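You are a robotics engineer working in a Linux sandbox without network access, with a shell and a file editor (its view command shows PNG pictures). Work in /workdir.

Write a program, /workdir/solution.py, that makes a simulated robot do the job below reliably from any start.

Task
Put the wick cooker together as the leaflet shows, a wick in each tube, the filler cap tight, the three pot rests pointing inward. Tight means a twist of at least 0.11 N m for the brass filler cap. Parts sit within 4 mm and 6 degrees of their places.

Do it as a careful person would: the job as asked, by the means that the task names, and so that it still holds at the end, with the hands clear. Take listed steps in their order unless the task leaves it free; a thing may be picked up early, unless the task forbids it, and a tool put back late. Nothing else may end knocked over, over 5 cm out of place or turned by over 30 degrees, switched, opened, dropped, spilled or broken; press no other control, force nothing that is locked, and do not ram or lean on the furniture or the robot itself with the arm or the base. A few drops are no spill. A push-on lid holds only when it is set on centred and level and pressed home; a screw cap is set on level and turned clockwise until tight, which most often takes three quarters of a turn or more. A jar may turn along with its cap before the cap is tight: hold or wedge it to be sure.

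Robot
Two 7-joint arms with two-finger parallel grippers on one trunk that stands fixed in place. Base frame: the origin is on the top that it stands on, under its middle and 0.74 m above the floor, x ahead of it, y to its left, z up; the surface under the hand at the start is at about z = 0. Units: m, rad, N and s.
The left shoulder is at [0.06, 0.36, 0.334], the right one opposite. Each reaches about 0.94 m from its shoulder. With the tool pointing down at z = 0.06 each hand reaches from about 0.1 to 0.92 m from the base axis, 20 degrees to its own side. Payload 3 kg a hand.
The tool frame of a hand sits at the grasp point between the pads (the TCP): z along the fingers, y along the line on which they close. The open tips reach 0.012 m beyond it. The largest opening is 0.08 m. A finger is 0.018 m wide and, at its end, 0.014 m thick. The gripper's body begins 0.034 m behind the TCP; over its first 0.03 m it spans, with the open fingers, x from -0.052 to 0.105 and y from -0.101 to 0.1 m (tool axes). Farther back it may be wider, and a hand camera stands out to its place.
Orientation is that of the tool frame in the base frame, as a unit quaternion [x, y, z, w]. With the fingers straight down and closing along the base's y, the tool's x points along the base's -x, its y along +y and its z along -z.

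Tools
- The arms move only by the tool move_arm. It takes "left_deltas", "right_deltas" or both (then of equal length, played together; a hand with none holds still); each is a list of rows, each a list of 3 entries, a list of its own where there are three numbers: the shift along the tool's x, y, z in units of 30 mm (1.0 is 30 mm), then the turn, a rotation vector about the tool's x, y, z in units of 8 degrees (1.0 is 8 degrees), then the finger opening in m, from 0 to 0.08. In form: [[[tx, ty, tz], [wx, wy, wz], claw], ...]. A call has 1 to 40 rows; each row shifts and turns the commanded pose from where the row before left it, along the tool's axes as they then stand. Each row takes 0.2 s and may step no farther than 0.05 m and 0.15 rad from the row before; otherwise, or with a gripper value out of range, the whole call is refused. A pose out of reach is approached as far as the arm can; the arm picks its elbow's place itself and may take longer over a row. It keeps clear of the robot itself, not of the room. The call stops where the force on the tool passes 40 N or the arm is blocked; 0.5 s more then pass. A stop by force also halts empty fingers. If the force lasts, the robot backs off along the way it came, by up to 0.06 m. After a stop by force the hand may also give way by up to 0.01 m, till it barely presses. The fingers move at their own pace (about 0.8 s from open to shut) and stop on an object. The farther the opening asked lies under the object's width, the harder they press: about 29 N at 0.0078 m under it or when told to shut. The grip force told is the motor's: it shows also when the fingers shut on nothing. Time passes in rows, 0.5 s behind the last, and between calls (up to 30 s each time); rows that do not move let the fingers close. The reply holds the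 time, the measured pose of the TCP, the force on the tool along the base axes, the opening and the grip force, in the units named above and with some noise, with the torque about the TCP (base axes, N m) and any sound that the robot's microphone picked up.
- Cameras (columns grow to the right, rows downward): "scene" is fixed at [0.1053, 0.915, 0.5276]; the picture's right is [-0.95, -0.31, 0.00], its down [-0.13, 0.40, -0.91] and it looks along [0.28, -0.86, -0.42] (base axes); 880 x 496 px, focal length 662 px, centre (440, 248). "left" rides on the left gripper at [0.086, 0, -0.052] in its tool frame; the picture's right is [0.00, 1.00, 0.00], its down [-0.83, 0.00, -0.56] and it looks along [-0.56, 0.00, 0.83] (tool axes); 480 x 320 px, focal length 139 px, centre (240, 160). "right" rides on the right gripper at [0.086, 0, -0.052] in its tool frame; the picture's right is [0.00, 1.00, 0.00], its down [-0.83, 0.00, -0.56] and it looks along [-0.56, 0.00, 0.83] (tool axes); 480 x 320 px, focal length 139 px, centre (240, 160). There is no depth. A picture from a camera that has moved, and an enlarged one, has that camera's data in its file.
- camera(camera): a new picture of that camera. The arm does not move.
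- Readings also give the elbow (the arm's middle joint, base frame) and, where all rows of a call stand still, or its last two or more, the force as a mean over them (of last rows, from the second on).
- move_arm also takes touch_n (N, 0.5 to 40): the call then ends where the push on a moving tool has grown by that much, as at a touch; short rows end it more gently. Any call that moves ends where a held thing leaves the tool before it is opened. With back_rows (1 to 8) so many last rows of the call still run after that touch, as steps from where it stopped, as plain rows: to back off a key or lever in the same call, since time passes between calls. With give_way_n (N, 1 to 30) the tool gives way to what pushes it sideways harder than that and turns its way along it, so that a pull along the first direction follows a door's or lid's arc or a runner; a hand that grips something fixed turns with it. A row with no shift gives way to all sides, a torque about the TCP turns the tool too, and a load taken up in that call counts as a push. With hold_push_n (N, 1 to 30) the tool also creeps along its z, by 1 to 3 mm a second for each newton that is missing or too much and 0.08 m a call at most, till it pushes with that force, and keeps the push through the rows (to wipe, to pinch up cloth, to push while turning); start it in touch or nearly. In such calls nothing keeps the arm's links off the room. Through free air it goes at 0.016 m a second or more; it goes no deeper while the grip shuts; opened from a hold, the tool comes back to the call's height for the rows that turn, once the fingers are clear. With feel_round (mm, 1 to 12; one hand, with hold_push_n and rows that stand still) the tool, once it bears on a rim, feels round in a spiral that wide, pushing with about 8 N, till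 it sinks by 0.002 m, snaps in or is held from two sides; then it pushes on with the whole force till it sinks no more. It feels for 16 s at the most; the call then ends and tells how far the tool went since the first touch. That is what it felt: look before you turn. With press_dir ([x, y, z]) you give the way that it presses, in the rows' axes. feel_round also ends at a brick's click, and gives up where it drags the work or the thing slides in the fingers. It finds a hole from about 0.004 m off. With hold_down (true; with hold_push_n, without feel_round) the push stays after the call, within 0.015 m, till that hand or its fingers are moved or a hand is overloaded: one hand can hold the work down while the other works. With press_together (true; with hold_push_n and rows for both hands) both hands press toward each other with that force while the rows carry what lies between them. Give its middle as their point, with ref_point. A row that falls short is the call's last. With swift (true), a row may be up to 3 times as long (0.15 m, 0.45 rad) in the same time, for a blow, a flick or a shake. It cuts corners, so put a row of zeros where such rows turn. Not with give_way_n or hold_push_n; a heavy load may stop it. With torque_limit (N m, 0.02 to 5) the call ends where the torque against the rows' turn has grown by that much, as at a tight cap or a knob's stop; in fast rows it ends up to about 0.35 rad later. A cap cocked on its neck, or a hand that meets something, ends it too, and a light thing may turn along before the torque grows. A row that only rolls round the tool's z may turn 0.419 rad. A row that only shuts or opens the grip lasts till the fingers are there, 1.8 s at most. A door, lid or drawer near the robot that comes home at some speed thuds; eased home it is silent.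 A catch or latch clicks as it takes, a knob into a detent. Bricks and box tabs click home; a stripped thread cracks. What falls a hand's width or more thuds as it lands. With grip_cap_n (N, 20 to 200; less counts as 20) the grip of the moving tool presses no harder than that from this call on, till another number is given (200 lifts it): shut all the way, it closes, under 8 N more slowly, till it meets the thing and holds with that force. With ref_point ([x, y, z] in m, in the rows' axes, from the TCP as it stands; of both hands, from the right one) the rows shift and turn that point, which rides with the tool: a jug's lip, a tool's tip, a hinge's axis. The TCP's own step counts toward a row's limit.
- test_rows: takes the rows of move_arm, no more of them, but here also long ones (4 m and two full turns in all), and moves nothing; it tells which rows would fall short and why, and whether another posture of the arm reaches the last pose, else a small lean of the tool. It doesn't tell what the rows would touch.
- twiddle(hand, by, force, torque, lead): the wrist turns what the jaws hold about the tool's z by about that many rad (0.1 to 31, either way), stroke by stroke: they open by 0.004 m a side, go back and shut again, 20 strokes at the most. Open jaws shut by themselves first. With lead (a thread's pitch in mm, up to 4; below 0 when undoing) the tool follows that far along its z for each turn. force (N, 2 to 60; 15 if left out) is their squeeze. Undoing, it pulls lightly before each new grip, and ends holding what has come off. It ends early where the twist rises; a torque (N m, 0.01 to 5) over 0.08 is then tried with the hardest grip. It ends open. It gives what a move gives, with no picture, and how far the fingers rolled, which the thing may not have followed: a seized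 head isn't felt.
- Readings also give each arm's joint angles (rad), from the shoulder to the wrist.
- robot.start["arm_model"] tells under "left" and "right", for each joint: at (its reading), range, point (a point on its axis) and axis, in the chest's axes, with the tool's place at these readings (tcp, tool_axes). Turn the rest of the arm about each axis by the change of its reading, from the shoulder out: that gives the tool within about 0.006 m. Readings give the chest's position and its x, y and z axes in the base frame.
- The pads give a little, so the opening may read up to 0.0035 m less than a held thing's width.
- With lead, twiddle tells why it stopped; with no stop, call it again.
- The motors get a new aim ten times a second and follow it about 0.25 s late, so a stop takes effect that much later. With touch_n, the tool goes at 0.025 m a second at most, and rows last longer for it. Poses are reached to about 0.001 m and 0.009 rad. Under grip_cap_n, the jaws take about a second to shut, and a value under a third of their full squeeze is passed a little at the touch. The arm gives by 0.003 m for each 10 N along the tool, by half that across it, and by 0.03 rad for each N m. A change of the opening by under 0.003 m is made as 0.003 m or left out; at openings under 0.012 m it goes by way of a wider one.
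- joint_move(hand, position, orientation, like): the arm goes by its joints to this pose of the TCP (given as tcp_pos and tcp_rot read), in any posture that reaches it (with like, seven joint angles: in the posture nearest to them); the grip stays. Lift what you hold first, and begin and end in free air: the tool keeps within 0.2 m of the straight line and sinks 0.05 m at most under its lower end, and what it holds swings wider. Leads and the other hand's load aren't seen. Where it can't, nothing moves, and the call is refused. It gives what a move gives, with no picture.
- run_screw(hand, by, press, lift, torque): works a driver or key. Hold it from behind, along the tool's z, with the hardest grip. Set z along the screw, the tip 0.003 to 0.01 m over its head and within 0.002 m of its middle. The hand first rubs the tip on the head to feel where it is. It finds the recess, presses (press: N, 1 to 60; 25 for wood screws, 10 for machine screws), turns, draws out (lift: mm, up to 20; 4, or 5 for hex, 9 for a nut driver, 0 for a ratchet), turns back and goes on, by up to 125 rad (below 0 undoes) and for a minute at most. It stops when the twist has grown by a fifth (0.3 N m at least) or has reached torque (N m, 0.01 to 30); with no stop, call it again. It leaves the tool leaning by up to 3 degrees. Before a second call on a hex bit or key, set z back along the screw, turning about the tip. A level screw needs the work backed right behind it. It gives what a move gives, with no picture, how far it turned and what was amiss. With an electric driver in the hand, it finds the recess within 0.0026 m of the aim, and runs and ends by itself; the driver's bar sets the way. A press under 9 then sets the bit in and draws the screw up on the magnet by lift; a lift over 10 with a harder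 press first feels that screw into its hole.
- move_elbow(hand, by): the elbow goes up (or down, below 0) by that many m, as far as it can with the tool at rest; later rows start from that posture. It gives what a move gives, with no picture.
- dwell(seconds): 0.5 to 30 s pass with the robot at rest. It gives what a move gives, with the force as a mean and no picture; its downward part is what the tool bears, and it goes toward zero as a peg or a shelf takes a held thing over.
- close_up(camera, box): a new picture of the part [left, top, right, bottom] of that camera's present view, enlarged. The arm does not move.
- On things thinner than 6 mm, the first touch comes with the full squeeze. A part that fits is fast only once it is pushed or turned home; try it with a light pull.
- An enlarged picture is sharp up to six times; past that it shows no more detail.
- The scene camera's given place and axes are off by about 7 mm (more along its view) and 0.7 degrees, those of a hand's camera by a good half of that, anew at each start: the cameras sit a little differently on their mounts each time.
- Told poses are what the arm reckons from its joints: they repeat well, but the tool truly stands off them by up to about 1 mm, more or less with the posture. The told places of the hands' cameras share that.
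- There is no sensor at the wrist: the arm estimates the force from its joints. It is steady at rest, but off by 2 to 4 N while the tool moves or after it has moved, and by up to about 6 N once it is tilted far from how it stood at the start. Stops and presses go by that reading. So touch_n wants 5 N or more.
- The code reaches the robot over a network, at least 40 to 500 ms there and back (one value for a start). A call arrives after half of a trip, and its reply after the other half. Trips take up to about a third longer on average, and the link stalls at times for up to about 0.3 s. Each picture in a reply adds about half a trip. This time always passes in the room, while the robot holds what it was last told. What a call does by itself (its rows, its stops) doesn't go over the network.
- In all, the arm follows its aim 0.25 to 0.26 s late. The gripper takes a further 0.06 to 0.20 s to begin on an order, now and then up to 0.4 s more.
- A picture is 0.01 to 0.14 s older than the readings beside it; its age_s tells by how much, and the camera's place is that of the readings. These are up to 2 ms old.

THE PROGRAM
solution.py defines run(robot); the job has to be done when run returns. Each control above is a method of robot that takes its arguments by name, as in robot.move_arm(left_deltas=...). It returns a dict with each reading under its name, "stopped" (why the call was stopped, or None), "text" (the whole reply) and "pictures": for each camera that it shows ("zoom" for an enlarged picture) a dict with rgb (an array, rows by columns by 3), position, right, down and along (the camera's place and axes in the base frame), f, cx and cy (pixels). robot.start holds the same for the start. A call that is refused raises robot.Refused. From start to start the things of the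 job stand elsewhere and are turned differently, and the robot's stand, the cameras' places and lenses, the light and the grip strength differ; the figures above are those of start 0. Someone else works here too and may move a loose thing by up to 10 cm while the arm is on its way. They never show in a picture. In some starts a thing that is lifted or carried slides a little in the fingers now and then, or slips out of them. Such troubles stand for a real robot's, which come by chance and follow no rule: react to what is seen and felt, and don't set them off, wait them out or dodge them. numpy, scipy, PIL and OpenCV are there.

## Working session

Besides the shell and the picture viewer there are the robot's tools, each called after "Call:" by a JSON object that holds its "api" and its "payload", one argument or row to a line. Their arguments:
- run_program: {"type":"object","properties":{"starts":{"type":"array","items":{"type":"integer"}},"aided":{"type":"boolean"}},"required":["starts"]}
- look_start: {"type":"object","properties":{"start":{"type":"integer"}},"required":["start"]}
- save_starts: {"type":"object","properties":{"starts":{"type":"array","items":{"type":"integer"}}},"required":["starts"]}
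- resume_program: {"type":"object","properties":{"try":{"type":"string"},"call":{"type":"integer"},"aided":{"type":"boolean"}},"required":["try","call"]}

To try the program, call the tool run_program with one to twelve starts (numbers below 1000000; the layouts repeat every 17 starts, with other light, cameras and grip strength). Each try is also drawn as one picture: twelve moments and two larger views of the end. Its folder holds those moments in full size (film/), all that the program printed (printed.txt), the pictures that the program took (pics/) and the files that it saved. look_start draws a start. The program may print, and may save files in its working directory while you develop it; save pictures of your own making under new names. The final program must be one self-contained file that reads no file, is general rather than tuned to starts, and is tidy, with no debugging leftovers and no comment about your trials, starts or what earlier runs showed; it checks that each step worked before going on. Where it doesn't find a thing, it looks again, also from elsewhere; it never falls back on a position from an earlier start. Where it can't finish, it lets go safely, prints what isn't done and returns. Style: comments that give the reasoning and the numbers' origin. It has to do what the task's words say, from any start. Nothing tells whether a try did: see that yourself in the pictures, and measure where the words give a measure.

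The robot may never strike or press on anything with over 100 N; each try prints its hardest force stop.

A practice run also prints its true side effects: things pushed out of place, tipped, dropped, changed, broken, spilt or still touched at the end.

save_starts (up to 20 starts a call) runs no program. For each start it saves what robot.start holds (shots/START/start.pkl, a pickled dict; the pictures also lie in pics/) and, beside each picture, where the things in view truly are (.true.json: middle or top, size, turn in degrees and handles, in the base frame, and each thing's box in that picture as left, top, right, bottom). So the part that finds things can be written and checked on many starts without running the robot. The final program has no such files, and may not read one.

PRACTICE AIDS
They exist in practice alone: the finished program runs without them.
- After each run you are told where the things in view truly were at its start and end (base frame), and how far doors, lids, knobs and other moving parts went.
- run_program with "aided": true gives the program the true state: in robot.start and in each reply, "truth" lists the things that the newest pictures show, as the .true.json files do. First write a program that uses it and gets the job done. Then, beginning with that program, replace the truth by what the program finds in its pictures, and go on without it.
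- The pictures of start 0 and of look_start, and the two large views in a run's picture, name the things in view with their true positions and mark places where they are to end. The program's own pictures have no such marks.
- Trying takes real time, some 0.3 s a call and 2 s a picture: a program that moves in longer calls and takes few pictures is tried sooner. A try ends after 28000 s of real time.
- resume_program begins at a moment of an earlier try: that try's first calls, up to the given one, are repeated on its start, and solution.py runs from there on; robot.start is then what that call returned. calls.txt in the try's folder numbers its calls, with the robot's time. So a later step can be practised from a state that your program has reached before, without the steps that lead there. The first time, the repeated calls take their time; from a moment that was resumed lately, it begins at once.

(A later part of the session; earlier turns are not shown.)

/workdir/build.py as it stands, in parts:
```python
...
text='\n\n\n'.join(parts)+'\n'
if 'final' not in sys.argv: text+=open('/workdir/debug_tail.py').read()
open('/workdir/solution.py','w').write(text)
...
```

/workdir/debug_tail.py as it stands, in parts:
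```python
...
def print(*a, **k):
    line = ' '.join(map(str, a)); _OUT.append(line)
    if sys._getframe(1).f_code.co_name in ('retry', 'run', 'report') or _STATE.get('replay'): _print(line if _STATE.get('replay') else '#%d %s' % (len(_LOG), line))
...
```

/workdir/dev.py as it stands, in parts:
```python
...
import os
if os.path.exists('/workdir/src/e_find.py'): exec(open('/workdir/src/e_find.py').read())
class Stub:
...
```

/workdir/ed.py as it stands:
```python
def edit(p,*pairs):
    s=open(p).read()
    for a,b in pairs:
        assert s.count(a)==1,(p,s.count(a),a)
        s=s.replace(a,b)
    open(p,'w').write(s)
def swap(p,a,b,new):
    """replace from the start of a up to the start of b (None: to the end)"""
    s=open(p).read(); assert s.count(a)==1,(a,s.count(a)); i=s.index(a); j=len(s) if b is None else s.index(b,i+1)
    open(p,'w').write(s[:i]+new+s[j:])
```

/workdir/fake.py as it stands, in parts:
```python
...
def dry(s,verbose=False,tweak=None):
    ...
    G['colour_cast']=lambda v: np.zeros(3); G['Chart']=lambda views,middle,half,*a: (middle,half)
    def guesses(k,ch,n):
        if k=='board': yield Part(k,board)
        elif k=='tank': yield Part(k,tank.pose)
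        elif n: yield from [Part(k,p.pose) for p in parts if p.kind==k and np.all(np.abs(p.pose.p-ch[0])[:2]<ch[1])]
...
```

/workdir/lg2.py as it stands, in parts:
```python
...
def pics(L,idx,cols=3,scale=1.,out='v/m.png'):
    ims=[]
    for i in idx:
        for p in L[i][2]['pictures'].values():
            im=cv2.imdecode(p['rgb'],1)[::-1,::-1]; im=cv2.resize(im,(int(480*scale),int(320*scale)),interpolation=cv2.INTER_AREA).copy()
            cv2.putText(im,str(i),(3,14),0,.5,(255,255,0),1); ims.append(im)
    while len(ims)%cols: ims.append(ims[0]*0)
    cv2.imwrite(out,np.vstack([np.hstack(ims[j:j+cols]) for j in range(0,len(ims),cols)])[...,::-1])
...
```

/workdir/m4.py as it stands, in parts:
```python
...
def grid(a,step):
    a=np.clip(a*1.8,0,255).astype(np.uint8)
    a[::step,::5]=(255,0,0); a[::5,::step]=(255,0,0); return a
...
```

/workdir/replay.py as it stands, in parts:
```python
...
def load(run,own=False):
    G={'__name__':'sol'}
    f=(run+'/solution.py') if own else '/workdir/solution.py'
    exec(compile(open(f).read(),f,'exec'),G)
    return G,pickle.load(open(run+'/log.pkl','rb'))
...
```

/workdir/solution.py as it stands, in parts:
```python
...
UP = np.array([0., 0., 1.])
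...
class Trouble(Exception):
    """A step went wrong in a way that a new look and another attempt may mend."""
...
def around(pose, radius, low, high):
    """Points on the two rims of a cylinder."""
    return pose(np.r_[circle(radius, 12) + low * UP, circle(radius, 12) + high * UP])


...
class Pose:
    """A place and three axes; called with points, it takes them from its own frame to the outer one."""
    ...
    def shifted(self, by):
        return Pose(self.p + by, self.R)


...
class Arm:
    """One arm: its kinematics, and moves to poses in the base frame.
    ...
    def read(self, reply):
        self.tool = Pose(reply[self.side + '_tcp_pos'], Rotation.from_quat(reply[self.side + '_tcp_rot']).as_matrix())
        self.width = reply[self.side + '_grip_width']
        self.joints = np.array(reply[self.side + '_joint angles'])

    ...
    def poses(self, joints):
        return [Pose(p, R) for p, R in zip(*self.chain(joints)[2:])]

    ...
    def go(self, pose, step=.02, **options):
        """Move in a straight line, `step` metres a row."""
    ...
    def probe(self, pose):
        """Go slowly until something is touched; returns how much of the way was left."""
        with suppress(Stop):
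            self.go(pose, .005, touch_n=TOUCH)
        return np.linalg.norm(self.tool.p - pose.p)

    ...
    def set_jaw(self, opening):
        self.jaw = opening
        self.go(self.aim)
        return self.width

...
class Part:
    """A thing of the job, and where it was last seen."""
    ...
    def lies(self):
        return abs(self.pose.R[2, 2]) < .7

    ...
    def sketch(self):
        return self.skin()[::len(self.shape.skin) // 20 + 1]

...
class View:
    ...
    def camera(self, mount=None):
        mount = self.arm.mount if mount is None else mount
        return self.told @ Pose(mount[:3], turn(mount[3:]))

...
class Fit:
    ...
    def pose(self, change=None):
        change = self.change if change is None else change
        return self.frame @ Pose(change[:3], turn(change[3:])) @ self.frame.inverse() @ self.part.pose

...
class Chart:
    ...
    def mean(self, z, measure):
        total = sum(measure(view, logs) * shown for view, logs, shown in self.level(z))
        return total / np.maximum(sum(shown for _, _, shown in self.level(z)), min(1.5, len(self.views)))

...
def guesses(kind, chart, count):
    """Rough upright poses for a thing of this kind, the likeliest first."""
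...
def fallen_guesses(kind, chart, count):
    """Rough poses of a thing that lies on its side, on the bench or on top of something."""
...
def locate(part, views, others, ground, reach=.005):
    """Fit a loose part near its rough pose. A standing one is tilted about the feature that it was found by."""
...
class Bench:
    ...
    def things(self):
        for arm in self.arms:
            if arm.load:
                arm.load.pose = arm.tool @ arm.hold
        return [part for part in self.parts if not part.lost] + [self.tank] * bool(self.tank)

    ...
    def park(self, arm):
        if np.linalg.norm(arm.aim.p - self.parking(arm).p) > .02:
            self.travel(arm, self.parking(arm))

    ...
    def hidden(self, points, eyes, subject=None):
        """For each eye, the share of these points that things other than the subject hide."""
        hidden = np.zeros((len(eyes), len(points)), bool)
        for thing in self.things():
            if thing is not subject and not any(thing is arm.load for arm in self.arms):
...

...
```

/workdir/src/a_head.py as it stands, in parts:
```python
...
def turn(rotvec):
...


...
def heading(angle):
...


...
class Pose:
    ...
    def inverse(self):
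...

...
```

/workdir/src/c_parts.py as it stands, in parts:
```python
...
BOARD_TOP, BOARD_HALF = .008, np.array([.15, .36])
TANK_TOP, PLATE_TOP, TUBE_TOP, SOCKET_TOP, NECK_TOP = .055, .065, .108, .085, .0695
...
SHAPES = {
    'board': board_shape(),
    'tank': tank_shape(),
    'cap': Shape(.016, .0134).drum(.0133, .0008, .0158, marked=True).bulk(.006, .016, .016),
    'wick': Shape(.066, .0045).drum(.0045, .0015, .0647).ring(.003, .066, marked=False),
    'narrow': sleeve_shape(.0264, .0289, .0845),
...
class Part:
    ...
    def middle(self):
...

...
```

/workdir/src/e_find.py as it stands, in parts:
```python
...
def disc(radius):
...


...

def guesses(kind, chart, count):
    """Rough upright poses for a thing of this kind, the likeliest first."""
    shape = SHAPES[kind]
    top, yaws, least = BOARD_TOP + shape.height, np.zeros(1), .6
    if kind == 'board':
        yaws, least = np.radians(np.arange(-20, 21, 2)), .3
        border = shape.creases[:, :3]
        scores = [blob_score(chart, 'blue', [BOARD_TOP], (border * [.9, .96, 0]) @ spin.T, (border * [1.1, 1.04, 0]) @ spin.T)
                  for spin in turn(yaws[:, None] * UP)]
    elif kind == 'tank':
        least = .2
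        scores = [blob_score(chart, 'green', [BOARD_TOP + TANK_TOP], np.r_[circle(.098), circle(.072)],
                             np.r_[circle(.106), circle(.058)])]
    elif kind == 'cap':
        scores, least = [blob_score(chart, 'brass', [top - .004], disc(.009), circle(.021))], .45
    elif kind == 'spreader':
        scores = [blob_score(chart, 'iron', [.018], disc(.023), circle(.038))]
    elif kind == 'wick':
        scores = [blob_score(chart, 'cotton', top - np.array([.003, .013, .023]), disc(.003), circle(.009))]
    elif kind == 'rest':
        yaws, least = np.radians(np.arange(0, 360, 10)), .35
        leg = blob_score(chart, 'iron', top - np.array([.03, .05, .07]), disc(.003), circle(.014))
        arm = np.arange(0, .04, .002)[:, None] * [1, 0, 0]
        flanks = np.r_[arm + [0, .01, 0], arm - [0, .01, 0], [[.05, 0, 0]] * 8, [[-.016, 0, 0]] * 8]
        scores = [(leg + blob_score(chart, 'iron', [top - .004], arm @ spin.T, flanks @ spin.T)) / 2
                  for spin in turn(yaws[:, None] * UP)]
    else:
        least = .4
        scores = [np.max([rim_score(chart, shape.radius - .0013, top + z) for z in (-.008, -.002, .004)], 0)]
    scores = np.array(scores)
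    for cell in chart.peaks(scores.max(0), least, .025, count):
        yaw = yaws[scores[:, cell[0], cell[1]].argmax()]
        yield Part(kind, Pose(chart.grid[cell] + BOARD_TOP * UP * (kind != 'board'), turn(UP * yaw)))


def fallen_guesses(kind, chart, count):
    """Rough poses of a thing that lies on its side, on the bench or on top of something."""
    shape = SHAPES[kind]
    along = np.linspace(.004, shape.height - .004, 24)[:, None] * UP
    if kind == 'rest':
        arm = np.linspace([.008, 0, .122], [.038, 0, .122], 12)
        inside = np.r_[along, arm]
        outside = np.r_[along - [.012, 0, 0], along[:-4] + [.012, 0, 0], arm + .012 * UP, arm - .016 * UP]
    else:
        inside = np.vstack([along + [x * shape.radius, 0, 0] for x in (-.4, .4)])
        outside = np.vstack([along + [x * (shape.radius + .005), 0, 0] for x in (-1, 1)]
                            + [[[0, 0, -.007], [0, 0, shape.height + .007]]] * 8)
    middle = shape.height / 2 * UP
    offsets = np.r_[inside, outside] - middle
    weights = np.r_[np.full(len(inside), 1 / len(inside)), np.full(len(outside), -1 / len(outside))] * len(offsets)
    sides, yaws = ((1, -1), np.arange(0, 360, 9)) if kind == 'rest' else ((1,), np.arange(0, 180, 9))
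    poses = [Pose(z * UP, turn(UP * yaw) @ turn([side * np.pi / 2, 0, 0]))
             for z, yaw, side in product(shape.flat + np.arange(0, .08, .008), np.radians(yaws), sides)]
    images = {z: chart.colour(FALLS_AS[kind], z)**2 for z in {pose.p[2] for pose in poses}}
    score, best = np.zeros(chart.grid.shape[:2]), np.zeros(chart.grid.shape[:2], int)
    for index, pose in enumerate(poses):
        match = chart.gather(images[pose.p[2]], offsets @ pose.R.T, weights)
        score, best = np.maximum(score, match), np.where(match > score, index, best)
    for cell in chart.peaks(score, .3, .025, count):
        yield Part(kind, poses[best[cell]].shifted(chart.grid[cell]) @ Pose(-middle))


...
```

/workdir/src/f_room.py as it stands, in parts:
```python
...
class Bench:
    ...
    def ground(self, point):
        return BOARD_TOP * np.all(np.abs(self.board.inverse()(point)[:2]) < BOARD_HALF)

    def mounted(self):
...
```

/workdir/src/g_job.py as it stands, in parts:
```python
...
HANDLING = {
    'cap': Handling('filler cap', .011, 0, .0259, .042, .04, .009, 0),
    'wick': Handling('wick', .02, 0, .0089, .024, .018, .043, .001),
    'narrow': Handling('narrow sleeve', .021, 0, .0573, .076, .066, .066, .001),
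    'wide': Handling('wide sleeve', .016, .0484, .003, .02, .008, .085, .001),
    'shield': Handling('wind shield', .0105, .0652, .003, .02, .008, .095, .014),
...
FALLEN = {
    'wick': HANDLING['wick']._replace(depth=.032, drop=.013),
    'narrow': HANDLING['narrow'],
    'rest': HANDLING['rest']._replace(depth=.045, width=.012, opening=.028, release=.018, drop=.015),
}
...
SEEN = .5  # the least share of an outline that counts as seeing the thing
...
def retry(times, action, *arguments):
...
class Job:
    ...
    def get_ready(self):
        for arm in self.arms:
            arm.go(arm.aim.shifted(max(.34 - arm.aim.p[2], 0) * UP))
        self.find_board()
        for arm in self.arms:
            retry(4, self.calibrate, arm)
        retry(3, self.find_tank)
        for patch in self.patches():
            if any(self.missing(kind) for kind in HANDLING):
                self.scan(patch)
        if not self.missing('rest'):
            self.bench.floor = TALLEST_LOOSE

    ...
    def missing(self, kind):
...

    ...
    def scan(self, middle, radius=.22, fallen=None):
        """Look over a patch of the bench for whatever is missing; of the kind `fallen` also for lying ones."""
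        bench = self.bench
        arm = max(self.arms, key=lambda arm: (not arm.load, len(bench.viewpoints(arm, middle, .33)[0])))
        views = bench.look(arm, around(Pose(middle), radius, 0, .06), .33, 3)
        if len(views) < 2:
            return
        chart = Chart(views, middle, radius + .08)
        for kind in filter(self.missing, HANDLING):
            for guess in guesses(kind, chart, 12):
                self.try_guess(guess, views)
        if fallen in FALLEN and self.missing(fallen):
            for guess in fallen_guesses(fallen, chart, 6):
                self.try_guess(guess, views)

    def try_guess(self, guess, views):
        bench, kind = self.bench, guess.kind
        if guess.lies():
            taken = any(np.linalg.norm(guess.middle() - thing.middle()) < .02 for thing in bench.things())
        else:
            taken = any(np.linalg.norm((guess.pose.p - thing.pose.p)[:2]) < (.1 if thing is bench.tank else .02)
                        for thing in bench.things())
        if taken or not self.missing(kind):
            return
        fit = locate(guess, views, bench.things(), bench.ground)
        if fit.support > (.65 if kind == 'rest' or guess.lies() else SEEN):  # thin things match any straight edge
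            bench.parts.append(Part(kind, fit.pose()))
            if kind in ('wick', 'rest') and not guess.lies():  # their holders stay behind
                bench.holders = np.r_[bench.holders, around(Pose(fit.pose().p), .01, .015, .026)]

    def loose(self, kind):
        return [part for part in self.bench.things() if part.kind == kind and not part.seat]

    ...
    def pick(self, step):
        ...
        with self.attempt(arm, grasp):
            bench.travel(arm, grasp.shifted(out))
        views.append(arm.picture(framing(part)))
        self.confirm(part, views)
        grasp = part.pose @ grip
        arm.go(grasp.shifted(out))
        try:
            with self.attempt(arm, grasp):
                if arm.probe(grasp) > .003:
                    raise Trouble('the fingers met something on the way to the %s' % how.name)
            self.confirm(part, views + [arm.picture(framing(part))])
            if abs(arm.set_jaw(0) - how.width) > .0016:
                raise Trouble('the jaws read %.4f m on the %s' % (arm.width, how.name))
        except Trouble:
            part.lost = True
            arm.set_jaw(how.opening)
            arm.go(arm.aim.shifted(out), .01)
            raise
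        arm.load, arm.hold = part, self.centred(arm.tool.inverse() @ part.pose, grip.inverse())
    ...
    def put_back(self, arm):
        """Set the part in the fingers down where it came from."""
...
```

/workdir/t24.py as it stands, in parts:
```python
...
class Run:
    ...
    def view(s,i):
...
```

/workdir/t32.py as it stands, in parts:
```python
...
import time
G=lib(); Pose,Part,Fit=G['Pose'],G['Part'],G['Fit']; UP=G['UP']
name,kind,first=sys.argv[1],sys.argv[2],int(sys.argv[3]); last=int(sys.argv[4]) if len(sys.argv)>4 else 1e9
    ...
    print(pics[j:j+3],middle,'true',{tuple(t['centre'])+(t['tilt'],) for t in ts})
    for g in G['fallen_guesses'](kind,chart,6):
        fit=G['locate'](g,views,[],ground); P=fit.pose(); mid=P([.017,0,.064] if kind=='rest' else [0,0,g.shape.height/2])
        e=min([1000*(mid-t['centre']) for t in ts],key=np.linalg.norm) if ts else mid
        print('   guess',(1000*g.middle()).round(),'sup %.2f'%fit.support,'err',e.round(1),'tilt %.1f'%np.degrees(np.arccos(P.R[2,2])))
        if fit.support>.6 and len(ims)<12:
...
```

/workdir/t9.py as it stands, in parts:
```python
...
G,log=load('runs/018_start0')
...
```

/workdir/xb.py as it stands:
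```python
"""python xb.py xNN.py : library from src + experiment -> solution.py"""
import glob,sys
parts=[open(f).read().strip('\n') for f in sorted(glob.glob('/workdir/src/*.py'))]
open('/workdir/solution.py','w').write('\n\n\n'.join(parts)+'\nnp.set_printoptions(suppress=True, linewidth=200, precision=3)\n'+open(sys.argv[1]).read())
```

```bash
cd /workdir && sed -i "s/^G=lib(); Pose,Part,Fit=G\['Pose'\],G\['Part'\],G\['Fit'\]; UP=G\['UP'\]/&\npk=G['Chart'].peaks; S=[0]\ndef pk2(s,score,*a):\n    for c in pk(s,score,*a): S[0]=score[c]; yield c\nG['Chart'].peaks=pk2/; s/'sup %.2f'%fit.support/'score %.2f sup %.2f'%(S[0],fit.support)/" t32.py; python t32.py 032:5 wick 291 335 | cut -c1-60 | grep -v "sup 0.[0-5]"; python t32.py 033:4 rest 548 700 | cut -c1-150 | head -50
```

```text
[293, 295, 297] [ 0.25 -0.25 -0.  ] true {(0.275, -0.173, 0.
   guess [ 275. -174.   12.] score 1.00 sup 0.77 err [ 0.5  
   guess [ 385. -404.    4.] score 0.69 sup 0.64 err [ 109. 
   guess [ 393. -380.   12.] score 0.68 sup 0.65 err [ 120.8
   guess [307. -82.  44.] score 0.60 sup 0.64 err [34.6 87.5
   5.3s
[301, 304, 306] [ 0.33 -0.24 -0.  ] true {(0.275, -0.173, 0.
   guess [ 272. -177.   12.] score 1.00 sup 0.79 err [-1.7 -
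   guess [ 424. -415.   36.] score 0.81 sup 0.69 err [ 155.4
   guess [ 522. -393.   12.] score 0.73 sup 0.66 err [ 245. 
   4.0s
[310, 313, 315] [ 0.16 -0.18  0.  ] true {(0.275, -0.173, 0.
   guess [ 275. -175.   12.] score 1.00 sup 0.86 err [ 0.9  
   5.2s
[319, 322, 324] [ 0.37 -0.21 -0.  ] true {(0.275, -0.173, 0.
   guess [ 273. -176.   12.] score 0.99 sup 0.79 err [-0.5 -
   guess [ 497. -404.   36.] score 0.66 sup 0.62 err [ 221.3
   5.2s
[326, 329, 331] [ 0.16 -0.4   0.  ] true {(0.275, -0.173, 0.
   guess [ 387. -396.   12.] score 0.85 sup 0.70 err [ 116.9
   6.0s
[550, 551, 552] [ 0.27 -0.13  0.  ] true {(0.203, -0.068, 0.009, 94), (0.223, -0.099, 0.008, 90)}
   guess [377.  61.   2.] score 0.87 sup 0.70 err [160.5 133.6   1.4] tilt 90.0
   guess [365.  37.  18.] score 0.79 sup 0.69 err [176.1  94.5   8.3] tilt 87.2
   guess [349.  11.  58.] score 0.75 sup 0.69 err [133.2  89.8  43.4] tilt 94.9
   guess [393.  81.  18.] score 0.71 sup 0.76 err [205.  143.   15.7] tilt 88.5
   guess [337. -11.  75.] score 0.66 sup 0.58 err [127.2  79.3  69. ] tilt 83.2
   guess [421. 121.  75.] score 0.62 sup 0.53 err [207.  196.5  62.8] tilt 93.4
   8.0s
[553, 558, 562] [ 0.3 -0.1  0. ] true {(0.203, -0.068, 0.009, 94), (0.223, -0.099, 0.008, 90)}
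   guess [214. -80.   2.] score 0.51 sup 0.87 err [-0.4  1.2 -4.4] tilt 90.8
   guess [366.  38.   2.] score 0.50 sup 0.70 err [179.4  99.    1.6] tilt 90.0
   guess [ 236. -110.   10.] score 0.48 sup 0.85 err [1.3 0.7 5.3] tilt 93.5
   guess [352.  14.  34.] score 0.47 sup 0.64 err [147.6 107.2  31. ] tilt 95.7
   guess [240. -72.  50.] score 0.42 sup 0.49 err [23.2  9.1 38.1] tilt 89.1
   guess [322. -34.  34.] score 0.42 sup 0.40 err [83.3 73.1 30.5] tilt 90.3
   6.3s
[564, 566, 571] [ 0.41 -0.1   0.  ] true {(0.203, -0.068, 0.009, 94), (0.223, -0.099, 0.008, 90)}
   guess [ 234. -104.    2.] score 0.95 sup 0.89 err [-1.5  2.5 -4.9] tilt 89.5
   guess [218. -82.  10.] score 0.91 sup 0.75 err [0.1 3.1 2.3] tilt 90.0
   guess [ 264. -110.   34.] score 0.64 sup 0.59 err [22.  -0.9 18.2] tilt 85.9
   guess [ 160. -100.   10.] score 0.64 sup 0.45 err [-30.3 -23.1  -3.9] tilt 82.3
   guess [ 246. -128.   34.] score 0.58 sup 0.48 err [ 13.4 -12.8  25. ] tilt 90.4
   guess [ 196. -156.    2.] score 0.56 sup 0.46 err [-11.8 -48.2  -5.6] tilt 90.0
   6.8s
[574, 577, 581] [0.37 0.14 0.  ] true {(0.203, -0.068, 0.009, 94), (0.223, -0.099, 0.008, 90)}
   guess [209. -81.   2.] score 0.40 sup 0.80 err [-5.1  0.  -4.5] tilt 94.2
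   guess [237. -79.  26.] score 0.36 sup 0.67 err [20.5  0.9 19.8] tilt 94.5
   guess [263. -75.  50.] score 0.32 sup 0.55 err [29.7 37.8 42.5] tilt 89.9
   guess [303. -95.  75.] score 0.30 sup 0.54 err [69.4 16.8 66.2] tilt 88.4
   4.5s
[584, 586, 591] [ 0.38 -0.09  0.  ] true {(0.203, -0.068, 0.009, 94), (0.223, -0.099, 0.008, 90)}
   guess [ 237. -108.   10.] score 0.95 sup 0.76 err [-1.3  0.6  2.5] tilt 90.0
   guess [219. -86.  18.] score 0.83 sup 0.75 err [-0.2  2.1  6.4] tilt 92.5
   guess [ 157. -102.   10.] score 0.66 sup 0.44 err [-34.7 -27.2  -6.7] tilt 90.0
   guess [255. -90.  10.] score 0.61 sup 0.67 err [41.9 -6.7  2.7] tilt 90.0
   guess [ 255. -126.   66.] score 0.54 sup 0.53 err [ 46.2 -36.8  53. ] tilt 94.6
   guess [331.  10.  75.] score 0.53 sup 0.52 err [143.9  78.5  71. ] tilt 85.3
   8.2s
[594, 596, 598] [0.34 0.28 0.  ] true {(0.203, -0.068, 0.009, 94), (0.223, -0.099, 0.008, 90)}
   2.8s
[601, 604, 610] [0.39 0.17 0.  ] true {(0.203, -0.068, 0.009, 94), (0.223, -0.099, 0.008, 90)}
   2.9s
[612, 614, 619] [ 0.52 -0.42  0.  ] true {(0.203, -0.068, 0.009, 94), (0.223, -0.099, 0.008, 90)}
   guess [ 443. -344.    2.] score 0.61 sup 0.52 err [ 224.8 -220.     2.2] tilt 90.0
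   guess [ 417. -344.    2.] score 0.55 sup 0.44 err [ 195.3 -264.6   -5.5] tilt 90.0
   guess [ 469. -344.    2.] score 0.50 sup 0.39 err [ 242.2 -220.2    2.4] tilt 90.0
   guess [ 459. -478.   34.] score 0.47 sup 0.57 err [ 242.6 -366.9   27.2] tilt 93.5
   guess [ 391. -344.    2.] score 0.44 sup 0.36 err [ 166.5 -219.6    2.3] tilt 90.0
   guess [ 431. -452.   18.] score 0.44 sup 0.48 err [ 217.8 -341.6   16.2] tilt 91.4
   8.0s
```

```bash
cd /workdir && cat xb.py && python - <<'E'
from ed import *
p='src/g_job.py'
swap(p,"        for kind in filter(self.missing, HANDLING):\n","    def loose(self","""        for kind in filter(self.missing, HANDLING):
            for guess in guesses(kind, chart, 12):
                taken = any(np.linalg.norm((guess.pose.p - thing.pose.p)[:2]) < (.1 if thing is bench.tank else .02)
                            for thing in bench.things())
                if self.missing(kind) and not taken:
                    fit = locate(guess, views, bench.things(), bench.ground)
                    if fit.support > (.65 if kind == 'rest' else SEEN):  # a rest's leg matches any upright edge
                        self.add(Part(kind, fit.pose()))
        if fallen in FALLEN and self.missing(fallen):
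            eyes = [view.camera().p for view in views]
            fits = [locate(guess, views, bench.things(), bench.ground) for guess in fallen_guesses(fallen, chart, 6)
                    if bench.hidden(guess.sketch(), eyes).mean() < .4]
            fit = max(fits, key=lambda fit: fit.support, default=None)
            if fit and fit.support > .7:  # the stripes of a cloth come close to that
                self.add(Part(fallen, fit.pose()))

    def add(self, part):
        self.bench.parts.append(part)
        if part.kind in ('wick', 'rest') and not part.lies():  # their holders stay behind
            self.bench.holders = np.r_[self.bench.holders, around(Pose(part.pose.p), .01, .015, .026)]

""")
edit(p,("""                if arm.probe(grasp) > .003:
                    raise Trouble('the fingers met something on the way to the %s' % how.name)
""","""                deeper = .003 * part.lies()  # the fingertips feel for what it lies on
                short = arm.probe(grasp.shifted(-deeper * UP))
                if short > .003 + 1.5 * deeper:
                    raise Trouble('the fingers met something on the way to the %s' % how.name)
                if deeper and short > .001:
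                    arm.go(Pose(arm.tool.p + .0005 * UP, arm.aim.R))
"""))
E
cat > x40.py <<'E'
# practice: let go of parts on the way, to have fallen ones to recover
import os
_KINDS = KINDS
_rng = np.random.default_rng(SEED)
_steps = leaflet_steps
leaflet_steps = lambda: [s for s in _steps() if s.kind in _KINDS]
_swing, _drop = Arm.swing_to, {'due': False}
def _swing_to(arm, pose, joints):
    if arm.load and _drop['due']:
        _drop['due'] = False
        j = arm.joints + _rng.uniform(.05, SHARE) * (joints - arm.joints)
        _swing(arm, arm.poses(j[None])[0], j)
        print('DROP', arm.load.kind, arm.tool.p)
        arm.set_jaw(min(arm.grip + .012, .08)); arm.set_jaw(0)
    _swing(arm, pose, joints)
Arm.swing_to = _swing_to
def run(robot):
    job = Job(robot)
    job.steps = _steps(); job.get_ready(); job.steps = leaflet_steps()
    for n, step in enumerate(job.steps):
        _drop['due'] = n in DROPS
        try: retry(5, job.mount, step)
        except Trouble as t:
            print('FAILED', step.kind, t)
            for arm in job.arms:
                if arm.load: job.put_back(arm)
    for arm in job.arms: job.bench.park(arm)
E
cat > xd.py <<'E'
"""python xd.py kinds drops share seed: drop practice build"""
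import sys,glob
k,d,sh,seed=sys.argv[1:5]
x=open('x40.py').read().replace('= KINDS','= %r'%k.split(',')).replace('DROPS','(%s,)'%d).replace('SHARE',sh).replace('SEED',seed)
open('solution.py','w').write('\n\n'.join(open(f).read() for f in sorted(glob.glob('src/*.py')))+'\n'+x+open('debug_tail.py').read())
E
python xd.py wick,rest 0,2,4,6,8 .6 1
```

```text
"""python xb.py xNN.py : library from src + experiment -> solution.py"""
import glob,sys
parts=[open(f).read().strip('\n') for f in sorted(glob.glob('/workdir/src/*.py'))]
open('/workdir/solution.py','w').write('\n\n\n'.join(parts)+'\nnp.set_printoptions(suppress=True, linewidth=200, precision=3)\n'+open(sys.argv[1]).read())
```

Call:
{"api": "run_program", "payload": {
  "starts": [1],
  "aided": true
}}

```text
start 1: the program ran to its end; ended at 1971 s after 799 calls; force stops 0; side effects: none; picture: runs/034_start1/film.png
truly, at the start (base frame, m): green fuel tank middle [0.333, -0.002, 0.062], turned 83.0 degrees; cotton wick middle [0.252, -0.152, 0.041], turned -90.0 degrees; cotton wick middle [0.252, -0.2, 0.041], turned -90.0 degrees; cotton wick middle [0.252, -0.248, 0.041], turned -90.0 degrees; cotton wick middle [0.302, -0.152, 0.041], turned -90.0 degrees; cotton wick middle [0.302, -0.2, 0.041], turned -90.0 degrees; cotton wick middle [0.302, -0.248, 0.041], turned -90.0 degrees; narrow burner sleeve middle [0.258, 0.358, 0.051], turned -170.0 degrees; wide burner sleeve middle [0.094, 0.127, 0.043], turned 57.0 degrees; wind shield middle [0.432, 0.228, 0.054], turned -90.0 degrees; flame spreader middle [0.342, -0.304, 0.021], turned -90.0 degrees; iron pot rest middle [0.438, -0.147, 0.072], turned 0.0 degrees; iron pot rest middle [0.439, -0.197, 0.072], turned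 0.0 degrees; iron pot rest middle [0.439, -0.247, 0.072], turned 0.0 degrees; brass filler cap middle [0.407, -0.347, 0.014], turned -88.0 degrees; leaflet middle [0.629, -0.002, 0.133], turned -90.0 degrees
truly, at the end (base frame, m): green fuel tank middle [0.333, -0.002, 0.062], turned 83.0 degrees; cotton wick middle [0.368, 0.013, 0.106], turned -143.0 degrees; cotton wick middle [0.302, 0.021, 0.106], turned -25.0 degrees; cotton wick middle [0.329, -0.039, 0.106], turned -76.0 degrees; cotton wick middle [0.333, -0.099, 0.096], turned -102.0 degrees; cotton wick middle [0.338, 0.037, 0.106], turned -67.0 degrees; cotton wick middle [0.299, -0.017, 0.106], turned -23.0 degrees; narrow burner sleeve middle [0.258, 0.358, 0.051], turned -170.0 degrees; wide burner sleeve middle [0.094, 0.127, 0.043], turned 57.0 degrees; wind shield middle [0.432, 0.228, 0.054], turned -90.0 degrees; flame spreader middle [0.342, -0.304, 0.021], turned -90.0 degrees; iron pot rest middle [0.368, -0.059, 0.07], turned 29.0 degrees; iron pot rest middle [0.373, 0.051, 0.127], turned 54.0 degrees; iron pot rest middle [0.267, 0.006, 0.127], turned 172.0 degrees; brass filler cap middle [0.407, -0.347, 0.014], turned -88.0 degrees
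#77 Trying again: a part slipped out of the left hand.
#147 Trying again: a part slipped out of the left hand.
#215 Trying again: a part slipped out of the left hand.
#250 Trying again: no wick was found within reach.
#250 Trying again: no wick was found within reach.
#250 Trying again: no wick was found within reach.
#250 Trying again: no wick was found within reach.
#250 FAILED wick no wick was found within reach
#267 Trying again: a part slipped out of the right hand.
#467 Trying again: no pot rest was found within reach.
#524 Trying again: the pot rest is not where it was.
#634 Trying again: no pot rest was found within reach.
#688 Trying again: the pot rest is not where it was.
#797 FAILED rest no pot rest was found within reach
#800 calls 800 t 1971 cpu 694
```

```bash
cd /workdir; grep -v " locate \|turn_tank\|see_tank\|  plan " runs/034_start1/debug.txt | cut -c1-150 | awk '/^DROP/{p=13} p>0{print; p--}' | head -70; grep -c . runs/034_start1/debug.txt;  grep "^==" runs/034_start1/debug.txt | tr '\n' ';'
```

```text
DROP wick [ 0.3324 -0.0998  0.192 ]
Trying again: a part slipped out of the left hand.
== wick  call 77 t 146 cpu 22
  scan [ 0.3317 -0.0997  0.    ]
    fit #92 confirm wick n1 sup 0.75 d [-0.2 -0.0 -0.2] [-0.2  0.   0. ] tilt 0.2 err [-0.2 -0.7 -0.2] true tilt 0
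    fit #95 confirm wick n1 sup 0.77 d [0.2 -0.0 0.0] [-0.  0.  0.] tilt 0.1 err [0.2 -0.7 0.1] true tilt 0
  picked call 98 w 0.0080
    fit #102 measure_load wick n2 sup 1.00 d [-0.0 -0.1 0.3] [-0.1  0.2  0. ] tilt 0.3 err [-0.5 -1.2 0.1] true tilt 0
    fit #109 sits_right wick n1 sup 0.95 d [0.6 0.5 -0.2] [-0.   0.1  0. ] tilt 0.1 err [0.1 -0.7 -0.5] true tilt 0
== wick  call 110 t 214 cpu 38
    fit #111 confirm wick n1 sup 0.74 d [0.0 -0.0 -0.1] [ 0.1 -0.  -0. ] tilt 0.1 err [-0.9 -1.2 -0.1] true tilt 0
    fit #115 confirm wick n1 sup 0.73 d [0.4 -0.2 0.1] [0.1 0.2 0. ] tilt 0.3 err [-0.5 -0.9 0.3] true tilt 0
    fit #118 confirm wick n1 sup 0.70 d [0.4 -0.1 -0.1] [-0.   0.1  0. ] tilt 0.1 err [-0.5 -0.7 0.3] true tilt 0
DROP wick [0.45   0.0748 0.3387]
   SOUND 145 None the tool's z of: [2.618, -3.142] chest position: [-0.0001, 0.0001, 0.3341] chest axes: [[1.0, 0.0, 0.0], [0.0, 1.0, 0.0], [0.0, 0.0,
Trying again: a part slipped out of the left hand.
== wick  call 147 t 287 cpu 51
  scan [0.4508 0.0759 0.    ]
    fit #154 confirm wick n1 sup 0.93 d [0.0 -0.0 -0.0] [-0.   0.1  0. ] tilt 0.1 err [-0.7 -0.8 -0.1] true tilt 0
    fit #158 confirm wick n1 sup 1.00 d [-0.3 -0.4 -0.0] [-0.2 -0.1 -0. ] tilt 0.2 err [-1.1 -1.2 0.2] true tilt 0
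    fit #161 confirm wick n1 sup 0.97 d [-0.0 -0.3 -0.2] [-0.  -0.1  0. ] tilt 0.2 err [-0.7 -1.1 -0.0] true tilt 0
  picked call 164 w 0.0090
    fit #168 measure_load wick n2 sup 0.95 d [0.0 -0.0 0.4] [-0.2 -0.4 -0. ] tilt 0.4 err [-0.2 0.1 0.3] true tilt 0
   STOP 172 move_arm stopped in row 10 (left hand): the force on the tool changed by as much as was asked; the commanded pose now lies on the row's li
   STOP 173 move_arm stopped in row 2 (left hand): it sank and bears again, or is held from two sides; the commanded pose is now the measured one
    fit #177 sits_right wick n1 sup 0.85 d [-0.4 -0.6 0.9] [ 0.1 -0.5  0. ] tilt 0.5 err [0.1 -0.8 0.5] true tilt 0
DROP wick [ 0.2644 -0.2241  0.1932]
   SOUND 213 None  the tool's z of: [2.967, -3.84] chest position: [-0.0001, 0.0001, 0.3341] chest axes: [[1.0, 0.0, 0.0], [0.0, 1.0, 0.0], [0.0, 0.0,
Trying again: a part slipped out of the left hand.
== wick  call 215 t 410 cpu 70
  scan [ 0.2644 -0.2241  0.    ]
    fit #229 confirm wick n1 sup 0.99 d [0.0 -0.0 -0.2] [-0.1 -0.2 -0. ] tilt 0.2 err [-0.7 -1.1 -0.2] true tilt 0
    fit #233 confirm wick n1 sup 0.99 d [-0.4 0.3 0.2] [ 0.1 -0.2 -0. ] tilt 0.2 err [-1.3 -0.3 0.5] true tilt 0
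    fit #236 confirm wick n1 sup 0.95 d [-0.4 0.2 -0.1] [0. 0. 0.] tilt 0.1 err [-1.2 -0.3 0.6] true tilt 0
  picked call 239 w 0.0090
    fit #242 measure_load wick n2 sup 0.96 d [0.0 -0.1 0.5] [-0.1 -0.4  0. ] tilt 0.2 err [0.0 0.2 1.3] true tilt 0
    fit #249 sits_right wick n1 sup 1.00 d [-0.1 0.0 0.1] [-0.2 -0.2  0. ] tilt 0.3 err [-1.6 -0.5 -0.3] true tilt 0
== wick  call 250 t 468 cpu 74
Trying again: no wick was found within reach.
DROP rest [ 0.4283 -0.0239  0.283 ]
   SOUND 265 None  the tool's z of: [1.745, -3.84] chest position: [-0.0001, 0.0001, 0.3341] chest axes: [[1.0, 0.0, 0.0], [0.0, 1.0, 0.0], [0.0, 0.0,
Trying again: a part slipped out of the right hand.
== rest  call 267 t 507 cpu 83
  scan [ 0.4289 -0.0246  0.    ]
    fit #274 confirm rest n1 sup 0.86 d [-0.0 -0.2 -0.2] [ 0.  -0.1  0. ] tilt 3.5 err [-0.1 -3.3 -0.8] true tilt 2
    fit #277 confirm rest n1 sup 0.59 d [0.1 -0.1 -0.1] [-0.1  0.2  0.1] tilt 3.4 err [0.2 -3.1 -0.3] true tilt 2
    fit #280 confirm rest n1 sup 0.61 d [0.1 0.0 -0.1] [-0.2  0.1  0.1] tilt 1.2 err [0.4 0.4 -0.1] true tilt 2
  picked call 283 w 0.0051
    fit #287 measure_load rest n2 sup 0.86 d [0.0 0.0 -0.0] [-0.1 -0.  -0.9] tilt 0.2 err [-0.3 1.0 0.8] true tilt 1
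    fit #293 measure_load rest n2 sup 0.85 d [0.0 -0.0 0.0] [-0.  -0.  -0.1] tilt 0.2 err [-0.1 0.6 0.1] true tilt 1
    fit #301 sits_right rest n1 sup 0.65 d [-1.0 0.2 -1.5] [ 1.7 -1.   0.5] tilt 1.9 err [-1.1 1.1 -2.3] true tilt 1
== rest  call 302 t 564 cpu 98
607
== wick  call 62 t 114 cpu 16;== wick  call 77 t 146 cpu 22;== wick  call 110 t 214 cpu 38;== wick  call 132 t 254 cpu 45;== wick  call 147 t 287 cpu 51;== wick  call 178 t 343 cpu 58;== wick  call 200 t 382 cpu 65;== wick  call 215 t 410 cpu 70;== wick  call 250 t 468 cpu 74;== wick  call 250 t 468 cpu 74;== wick  call 250 t 468 cpu 75;== wick  call 250 t 468 cpu 75;== wick  call 250 t 468 cpu 76;== rest  call 250 t 468 cpu 77;== rest  call 267 t 507 cpu 83;== rest  call 302 t 564 cpu 98;== rest  call 351 t 646 cpu 106;== rest  call 467 t 991 cpu 260;== rest  call 524 t 1142 cpu 313;== rest  call 634 t 1458 cpu 465;== rest  call 688 t 1616 cpu 523;
```

```bash
cd /workdir && python - <<'E'
import pickle,lg2
L=pickle.load(open('runs/034_start1/log.pkl','rb'))
P=[i for i,(n,k,r) in enumerate(L) if n in('camera','close_up')]
idx=[i for i in P if 90<i<118][:9]+[i for i in P if 222<i<232][:1]+[i for i in P if 270<i<285][:2]
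print(idx); lg2.pics(L,idx,3,1.)
E
```

```text
[92, 95, 101, 102, 103, 104, 109, 111, 115, 224, 272, 274]
```

View /workdir/v/m.png

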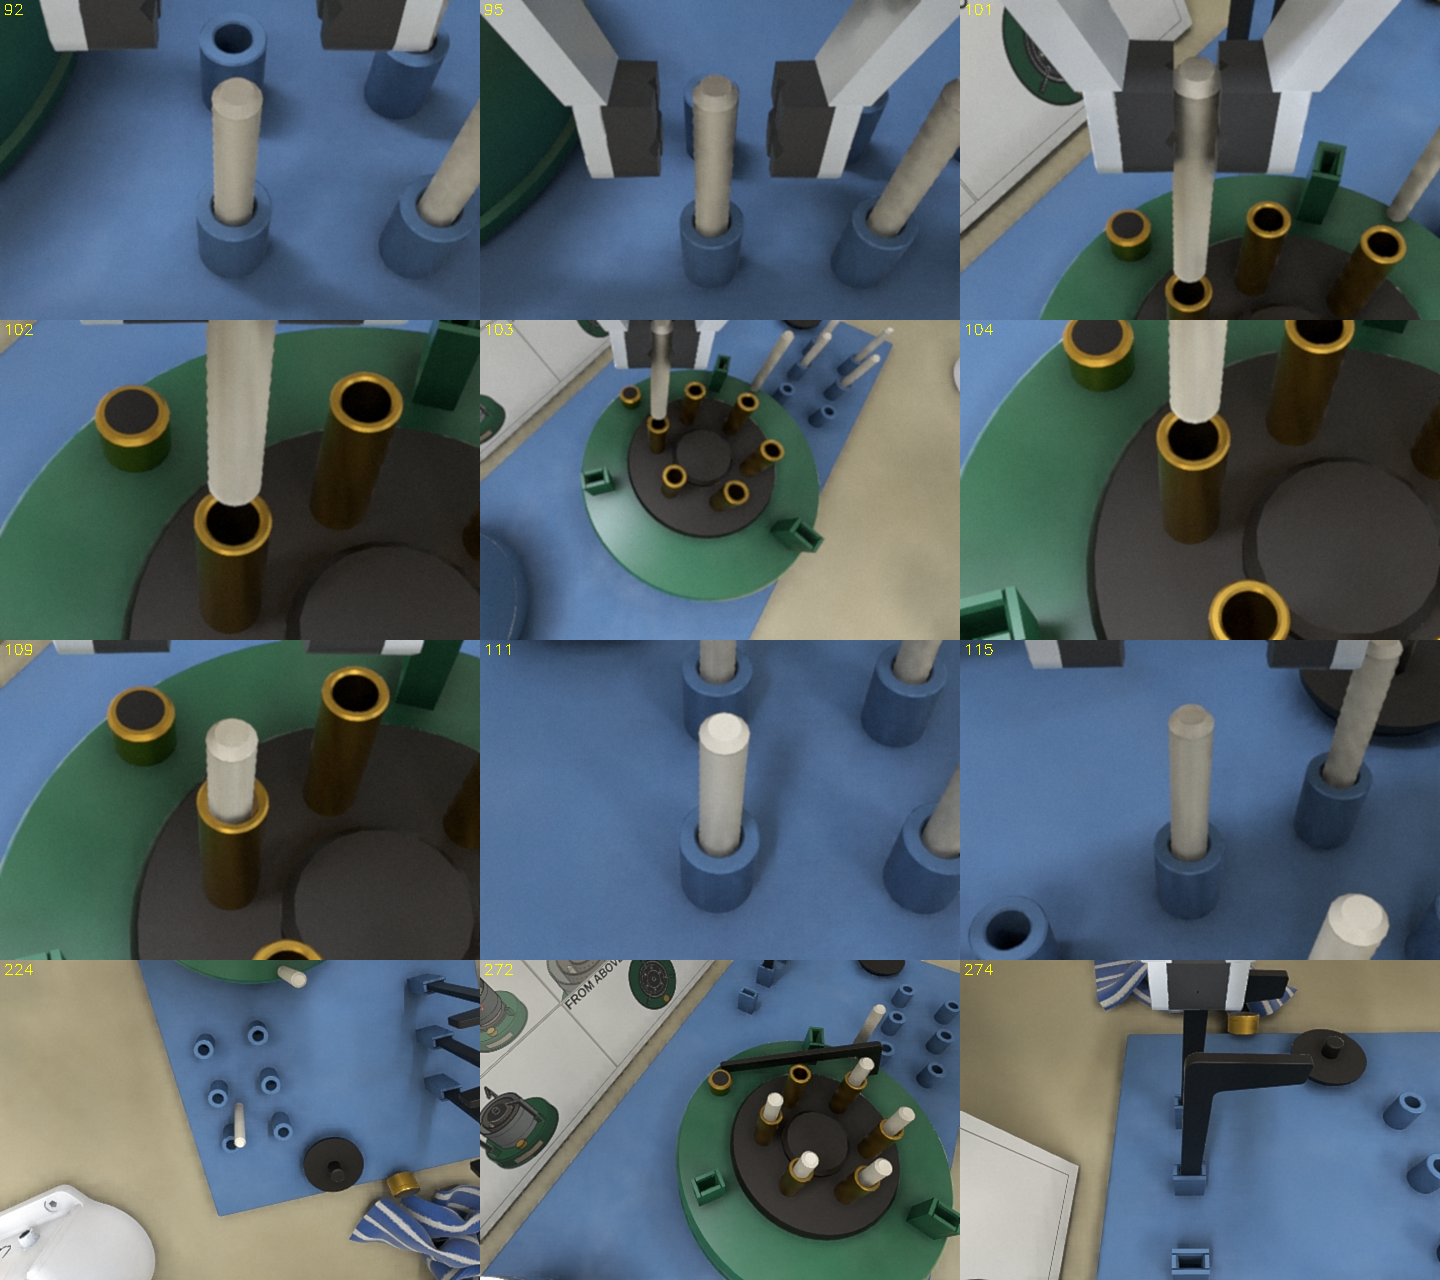

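```bash
cd /workdir && python - <<'E'
from ed import *
edit('src/e_find.py',('''def guesses(kind, chart, count):
    """Rough upright poses for a thing of this kind, the likeliest first."""
    shape = SHAPES[kind]
    top, yaws, least = BOARD_TOP + shape.height, np.zeros(1), .6
''','''def guesses(kind, chart, count, base=BOARD_TOP):
    """Rough poses for a thing of this kind that stands at the height `base`, the likeliest first."""
    shape = SHAPES[kind]
    top, yaws, least = base + shape.height, np.zeros(1), .6
'''),("[.018], disc(.023)","[base + .01], disc(.023)"),
("chart.grid[cell] + BOARD_TOP * UP * (kind != 'board')","chart.grid[cell] + base * UP * (kind != 'board')"),
("def fallen_guesses(","def lying_guesses("))
edit('src/f_room.py',('''        return BOARD_TOP * np.all(np.abs(self.board.inverse()(point)[:2]) < BOARD_HALF)
''','''        """The height of what a thing at this point would stand on."""
        radius = np.linalg.norm((point - self.tank.pose.p)[:2])
        on_board = np.all(np.abs(self.board.inverse()(point)[:2]) < BOARD_HALF)
        return BOARD_TOP * on_board + max(TANK_TOP * (radius < .102), PLATE_TOP * (radius < .06))
'''))
p='src/g_job.py'
swap(p,"        if fallen in FALLEN and self.missing(fallen):\n","    def loose(self","""        if fallen and self.missing(fallen):
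            self.find_fallen(fallen, chart)

    def find_fallen(self, kind, chart):
        \"\"\"A part that has fallen may lie on its side, or stand on the tank or on what is mounted there.\"\"\"
        bench, eyes = self.bench, [view.camera().p for view in chart.views]
        rough = list(lying_guesses(kind, chart, 6)) if kind in FALLEN else []
        if kind != 'rest':
            for base in BOARD_TOP + np.array([TANK_TOP, PLATE_TOP] + [TUBE_TOP, .131, .15] * (kind != 'wick')):
                rough += [guess for guess in guesses(kind, chart, 8, base)
                          if np.linalg.norm((guess.pose.p - bench.tank.pose.p)[:2]) < .11]
        known = np.array([thing.middle() for thing in bench.things() if thing.kind == kind] + [np.full(3, np.inf)])
        fits = [locate(guess, chart.views, bench.things(), bench.ground) for guess in rough
                if bench.hidden(guess.sketch(), eyes).mean() < .5
                and (guess.lies() or np.linalg.norm((known - guess.middle())[:, :2], axis=1).min() > .009)]
        fit = max(fits, key=lambda fit: fit.support, default=None)
        if fit and fit.support > .7:  # the stripes of a cloth come close to that
            bench.parts.append(Part(kind, fit.pose()))

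""")
edit(p,("""                        self.add(Part(kind, fit.pose()))
""","""                        bench.parts.append(Part(kind, fit.pose()))
                        if kind in ('wick', 'rest'):  # their holders stay behind
                            bench.holders = np.r_[bench.holders, around(Pose(fit.pose().p), .01, .015, .026)]
"""),("of the kind `fallen` also for lying ones.","of the kind `fallen` also in odd places."))
edit('fake.py',("G['fallen_guesses']","G['lying_guesses']"),("def guesses(k,ch,n):","def guesses(k,ch,n,base=0):"))
edit('t32.py',("G['fallen_guesses']","G['lying_guesses']"))
edit('x40.py',("        print('DROP'","        if arm.load.kind == 'wick' and _rng.uniform() < .8: arm.go(Pose(arm.aim.p, turn(.4 * heading(_rng.uniform(0, 6.3))) @ arm.aim.R))\n        print('DROP'"),("retry(5,","retry(3,"))
E
python xd.py wick,shield,rest 0,2,4,7,9 .4 2
```

```text
(no output)
```

Call:
{"api": "run_program", "payload": {
  "starts": [2],
  "aided": true
}}

```text
start 2: the program ran to its end; ended at 685 s after 375 calls; force stops 0; side effects: none; picture: runs/035_start2/film.png
truly, at the start (base frame, m): green fuel tank middle [0.362, -0.032, 0.062], turned -90.0 degrees; cotton wick middle [0.252, -0.202, 0.041], turned -90.0 degrees; cotton wick middle [0.252, -0.25, 0.041], turned -90.0 degrees; cotton wick middle [0.252, -0.298, 0.041], turned -90.0 degrees; cotton wick middle [0.302, -0.202, 0.041], turned -90.0 degrees; cotton wick middle [0.302, -0.25, 0.041], turned -90.0 degrees; cotton wick middle [0.302, -0.298, 0.041], turned -90.0 degrees; narrow burner sleeve middle [0.309, 0.22, 0.051], turned -39.0 degrees; wide burner sleeve middle [0.166, 0.082, 0.047], turned 161.0 degrees; wind shield middle [0.432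, 0.178, 0.054], turned -90.0 degrees; flame spreader middle [0.259, -0.357, 0.021], turned -131.0 degrees; iron pot rest middle [0.438, -0.197, 0.072], turned 0.0 degrees; iron pot rest middle [0.438, -0.247, 0.072], turned 0.0 degrees; iron pot rest middle [0.438, -0.297, 0.072], turned 0.0 degrees; brass filler cap middle [0.464, -0.364, 0.016], turned 166.0 degrees; leaflet middle [0.622, -0.032, 0.133], turned -90.0 degrees
truly, at the end (base frame, m): green fuel tank middle [0.362, -0.032, 0.062], turned -90.0 degrees; cotton wick middle [0.329, -0.05, 0.106], turned -91.0 degrees; cotton wick middle [0.395, -0.05, 0.106], turned 14.0 degrees; cotton wick middle [0.287, -0.275, 0.013], turned -84.0 degrees; cotton wick middle [0.293, -0.192, 0.012], turned -66.0 degrees; cotton wick middle [0.363, -0.07, 0.106], turned -135.0 degrees; cotton wick middle [0.395, -0.013, 0.106], turned 74.0 degrees; narrow burner sleeve middle [0.309, 0.22, 0.051], turned -38.0 degrees; wide burner sleeve middle [0.165, 0.082, 0.047], turned 161.0 degrees; wind shield middle [0.361, -0.032, 0.109], turned -91.0 degrees; flame spreader middle [0.259, -0.357, 0.021], turned -131.0 degrees; iron pot rest middle [0.365, -0.186, 0.026], turned 87.0 degrees; iron pot rest middle [0.328, -0.09, 0.127], turned -120.0 degrees; iron pot rest middle [0.428, -0.032, 0.127], turned 0.0 degrees; brass filler cap middle [0.464, -0.364, 0.016], turned 166.0 degrees
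#80 Trying again: a part slipped out of the left hand.
#156 Trying again: a part slipped out of the left hand.
#181 Trying again: a part slipped out of the left hand.
#260 Trying again: a part slipped out of the left hand.
#266 Trying again: no wick was found within reach.
#266 FAILED wick no wick was found within reach
#266 Trying again: no wick was found within reach.
#266 Trying again: no wick was found within reach.
#266 FAILED wick no wick was found within reach
#305 Trying again: a part slipped out of the right hand.
#374 Trying again: no pot rest was found within reach.
#374 Trying again: no pot rest was found within reach.
#374 FAILED rest no pot rest was found within reach
#376 calls 376 t 685 cpu 180
```

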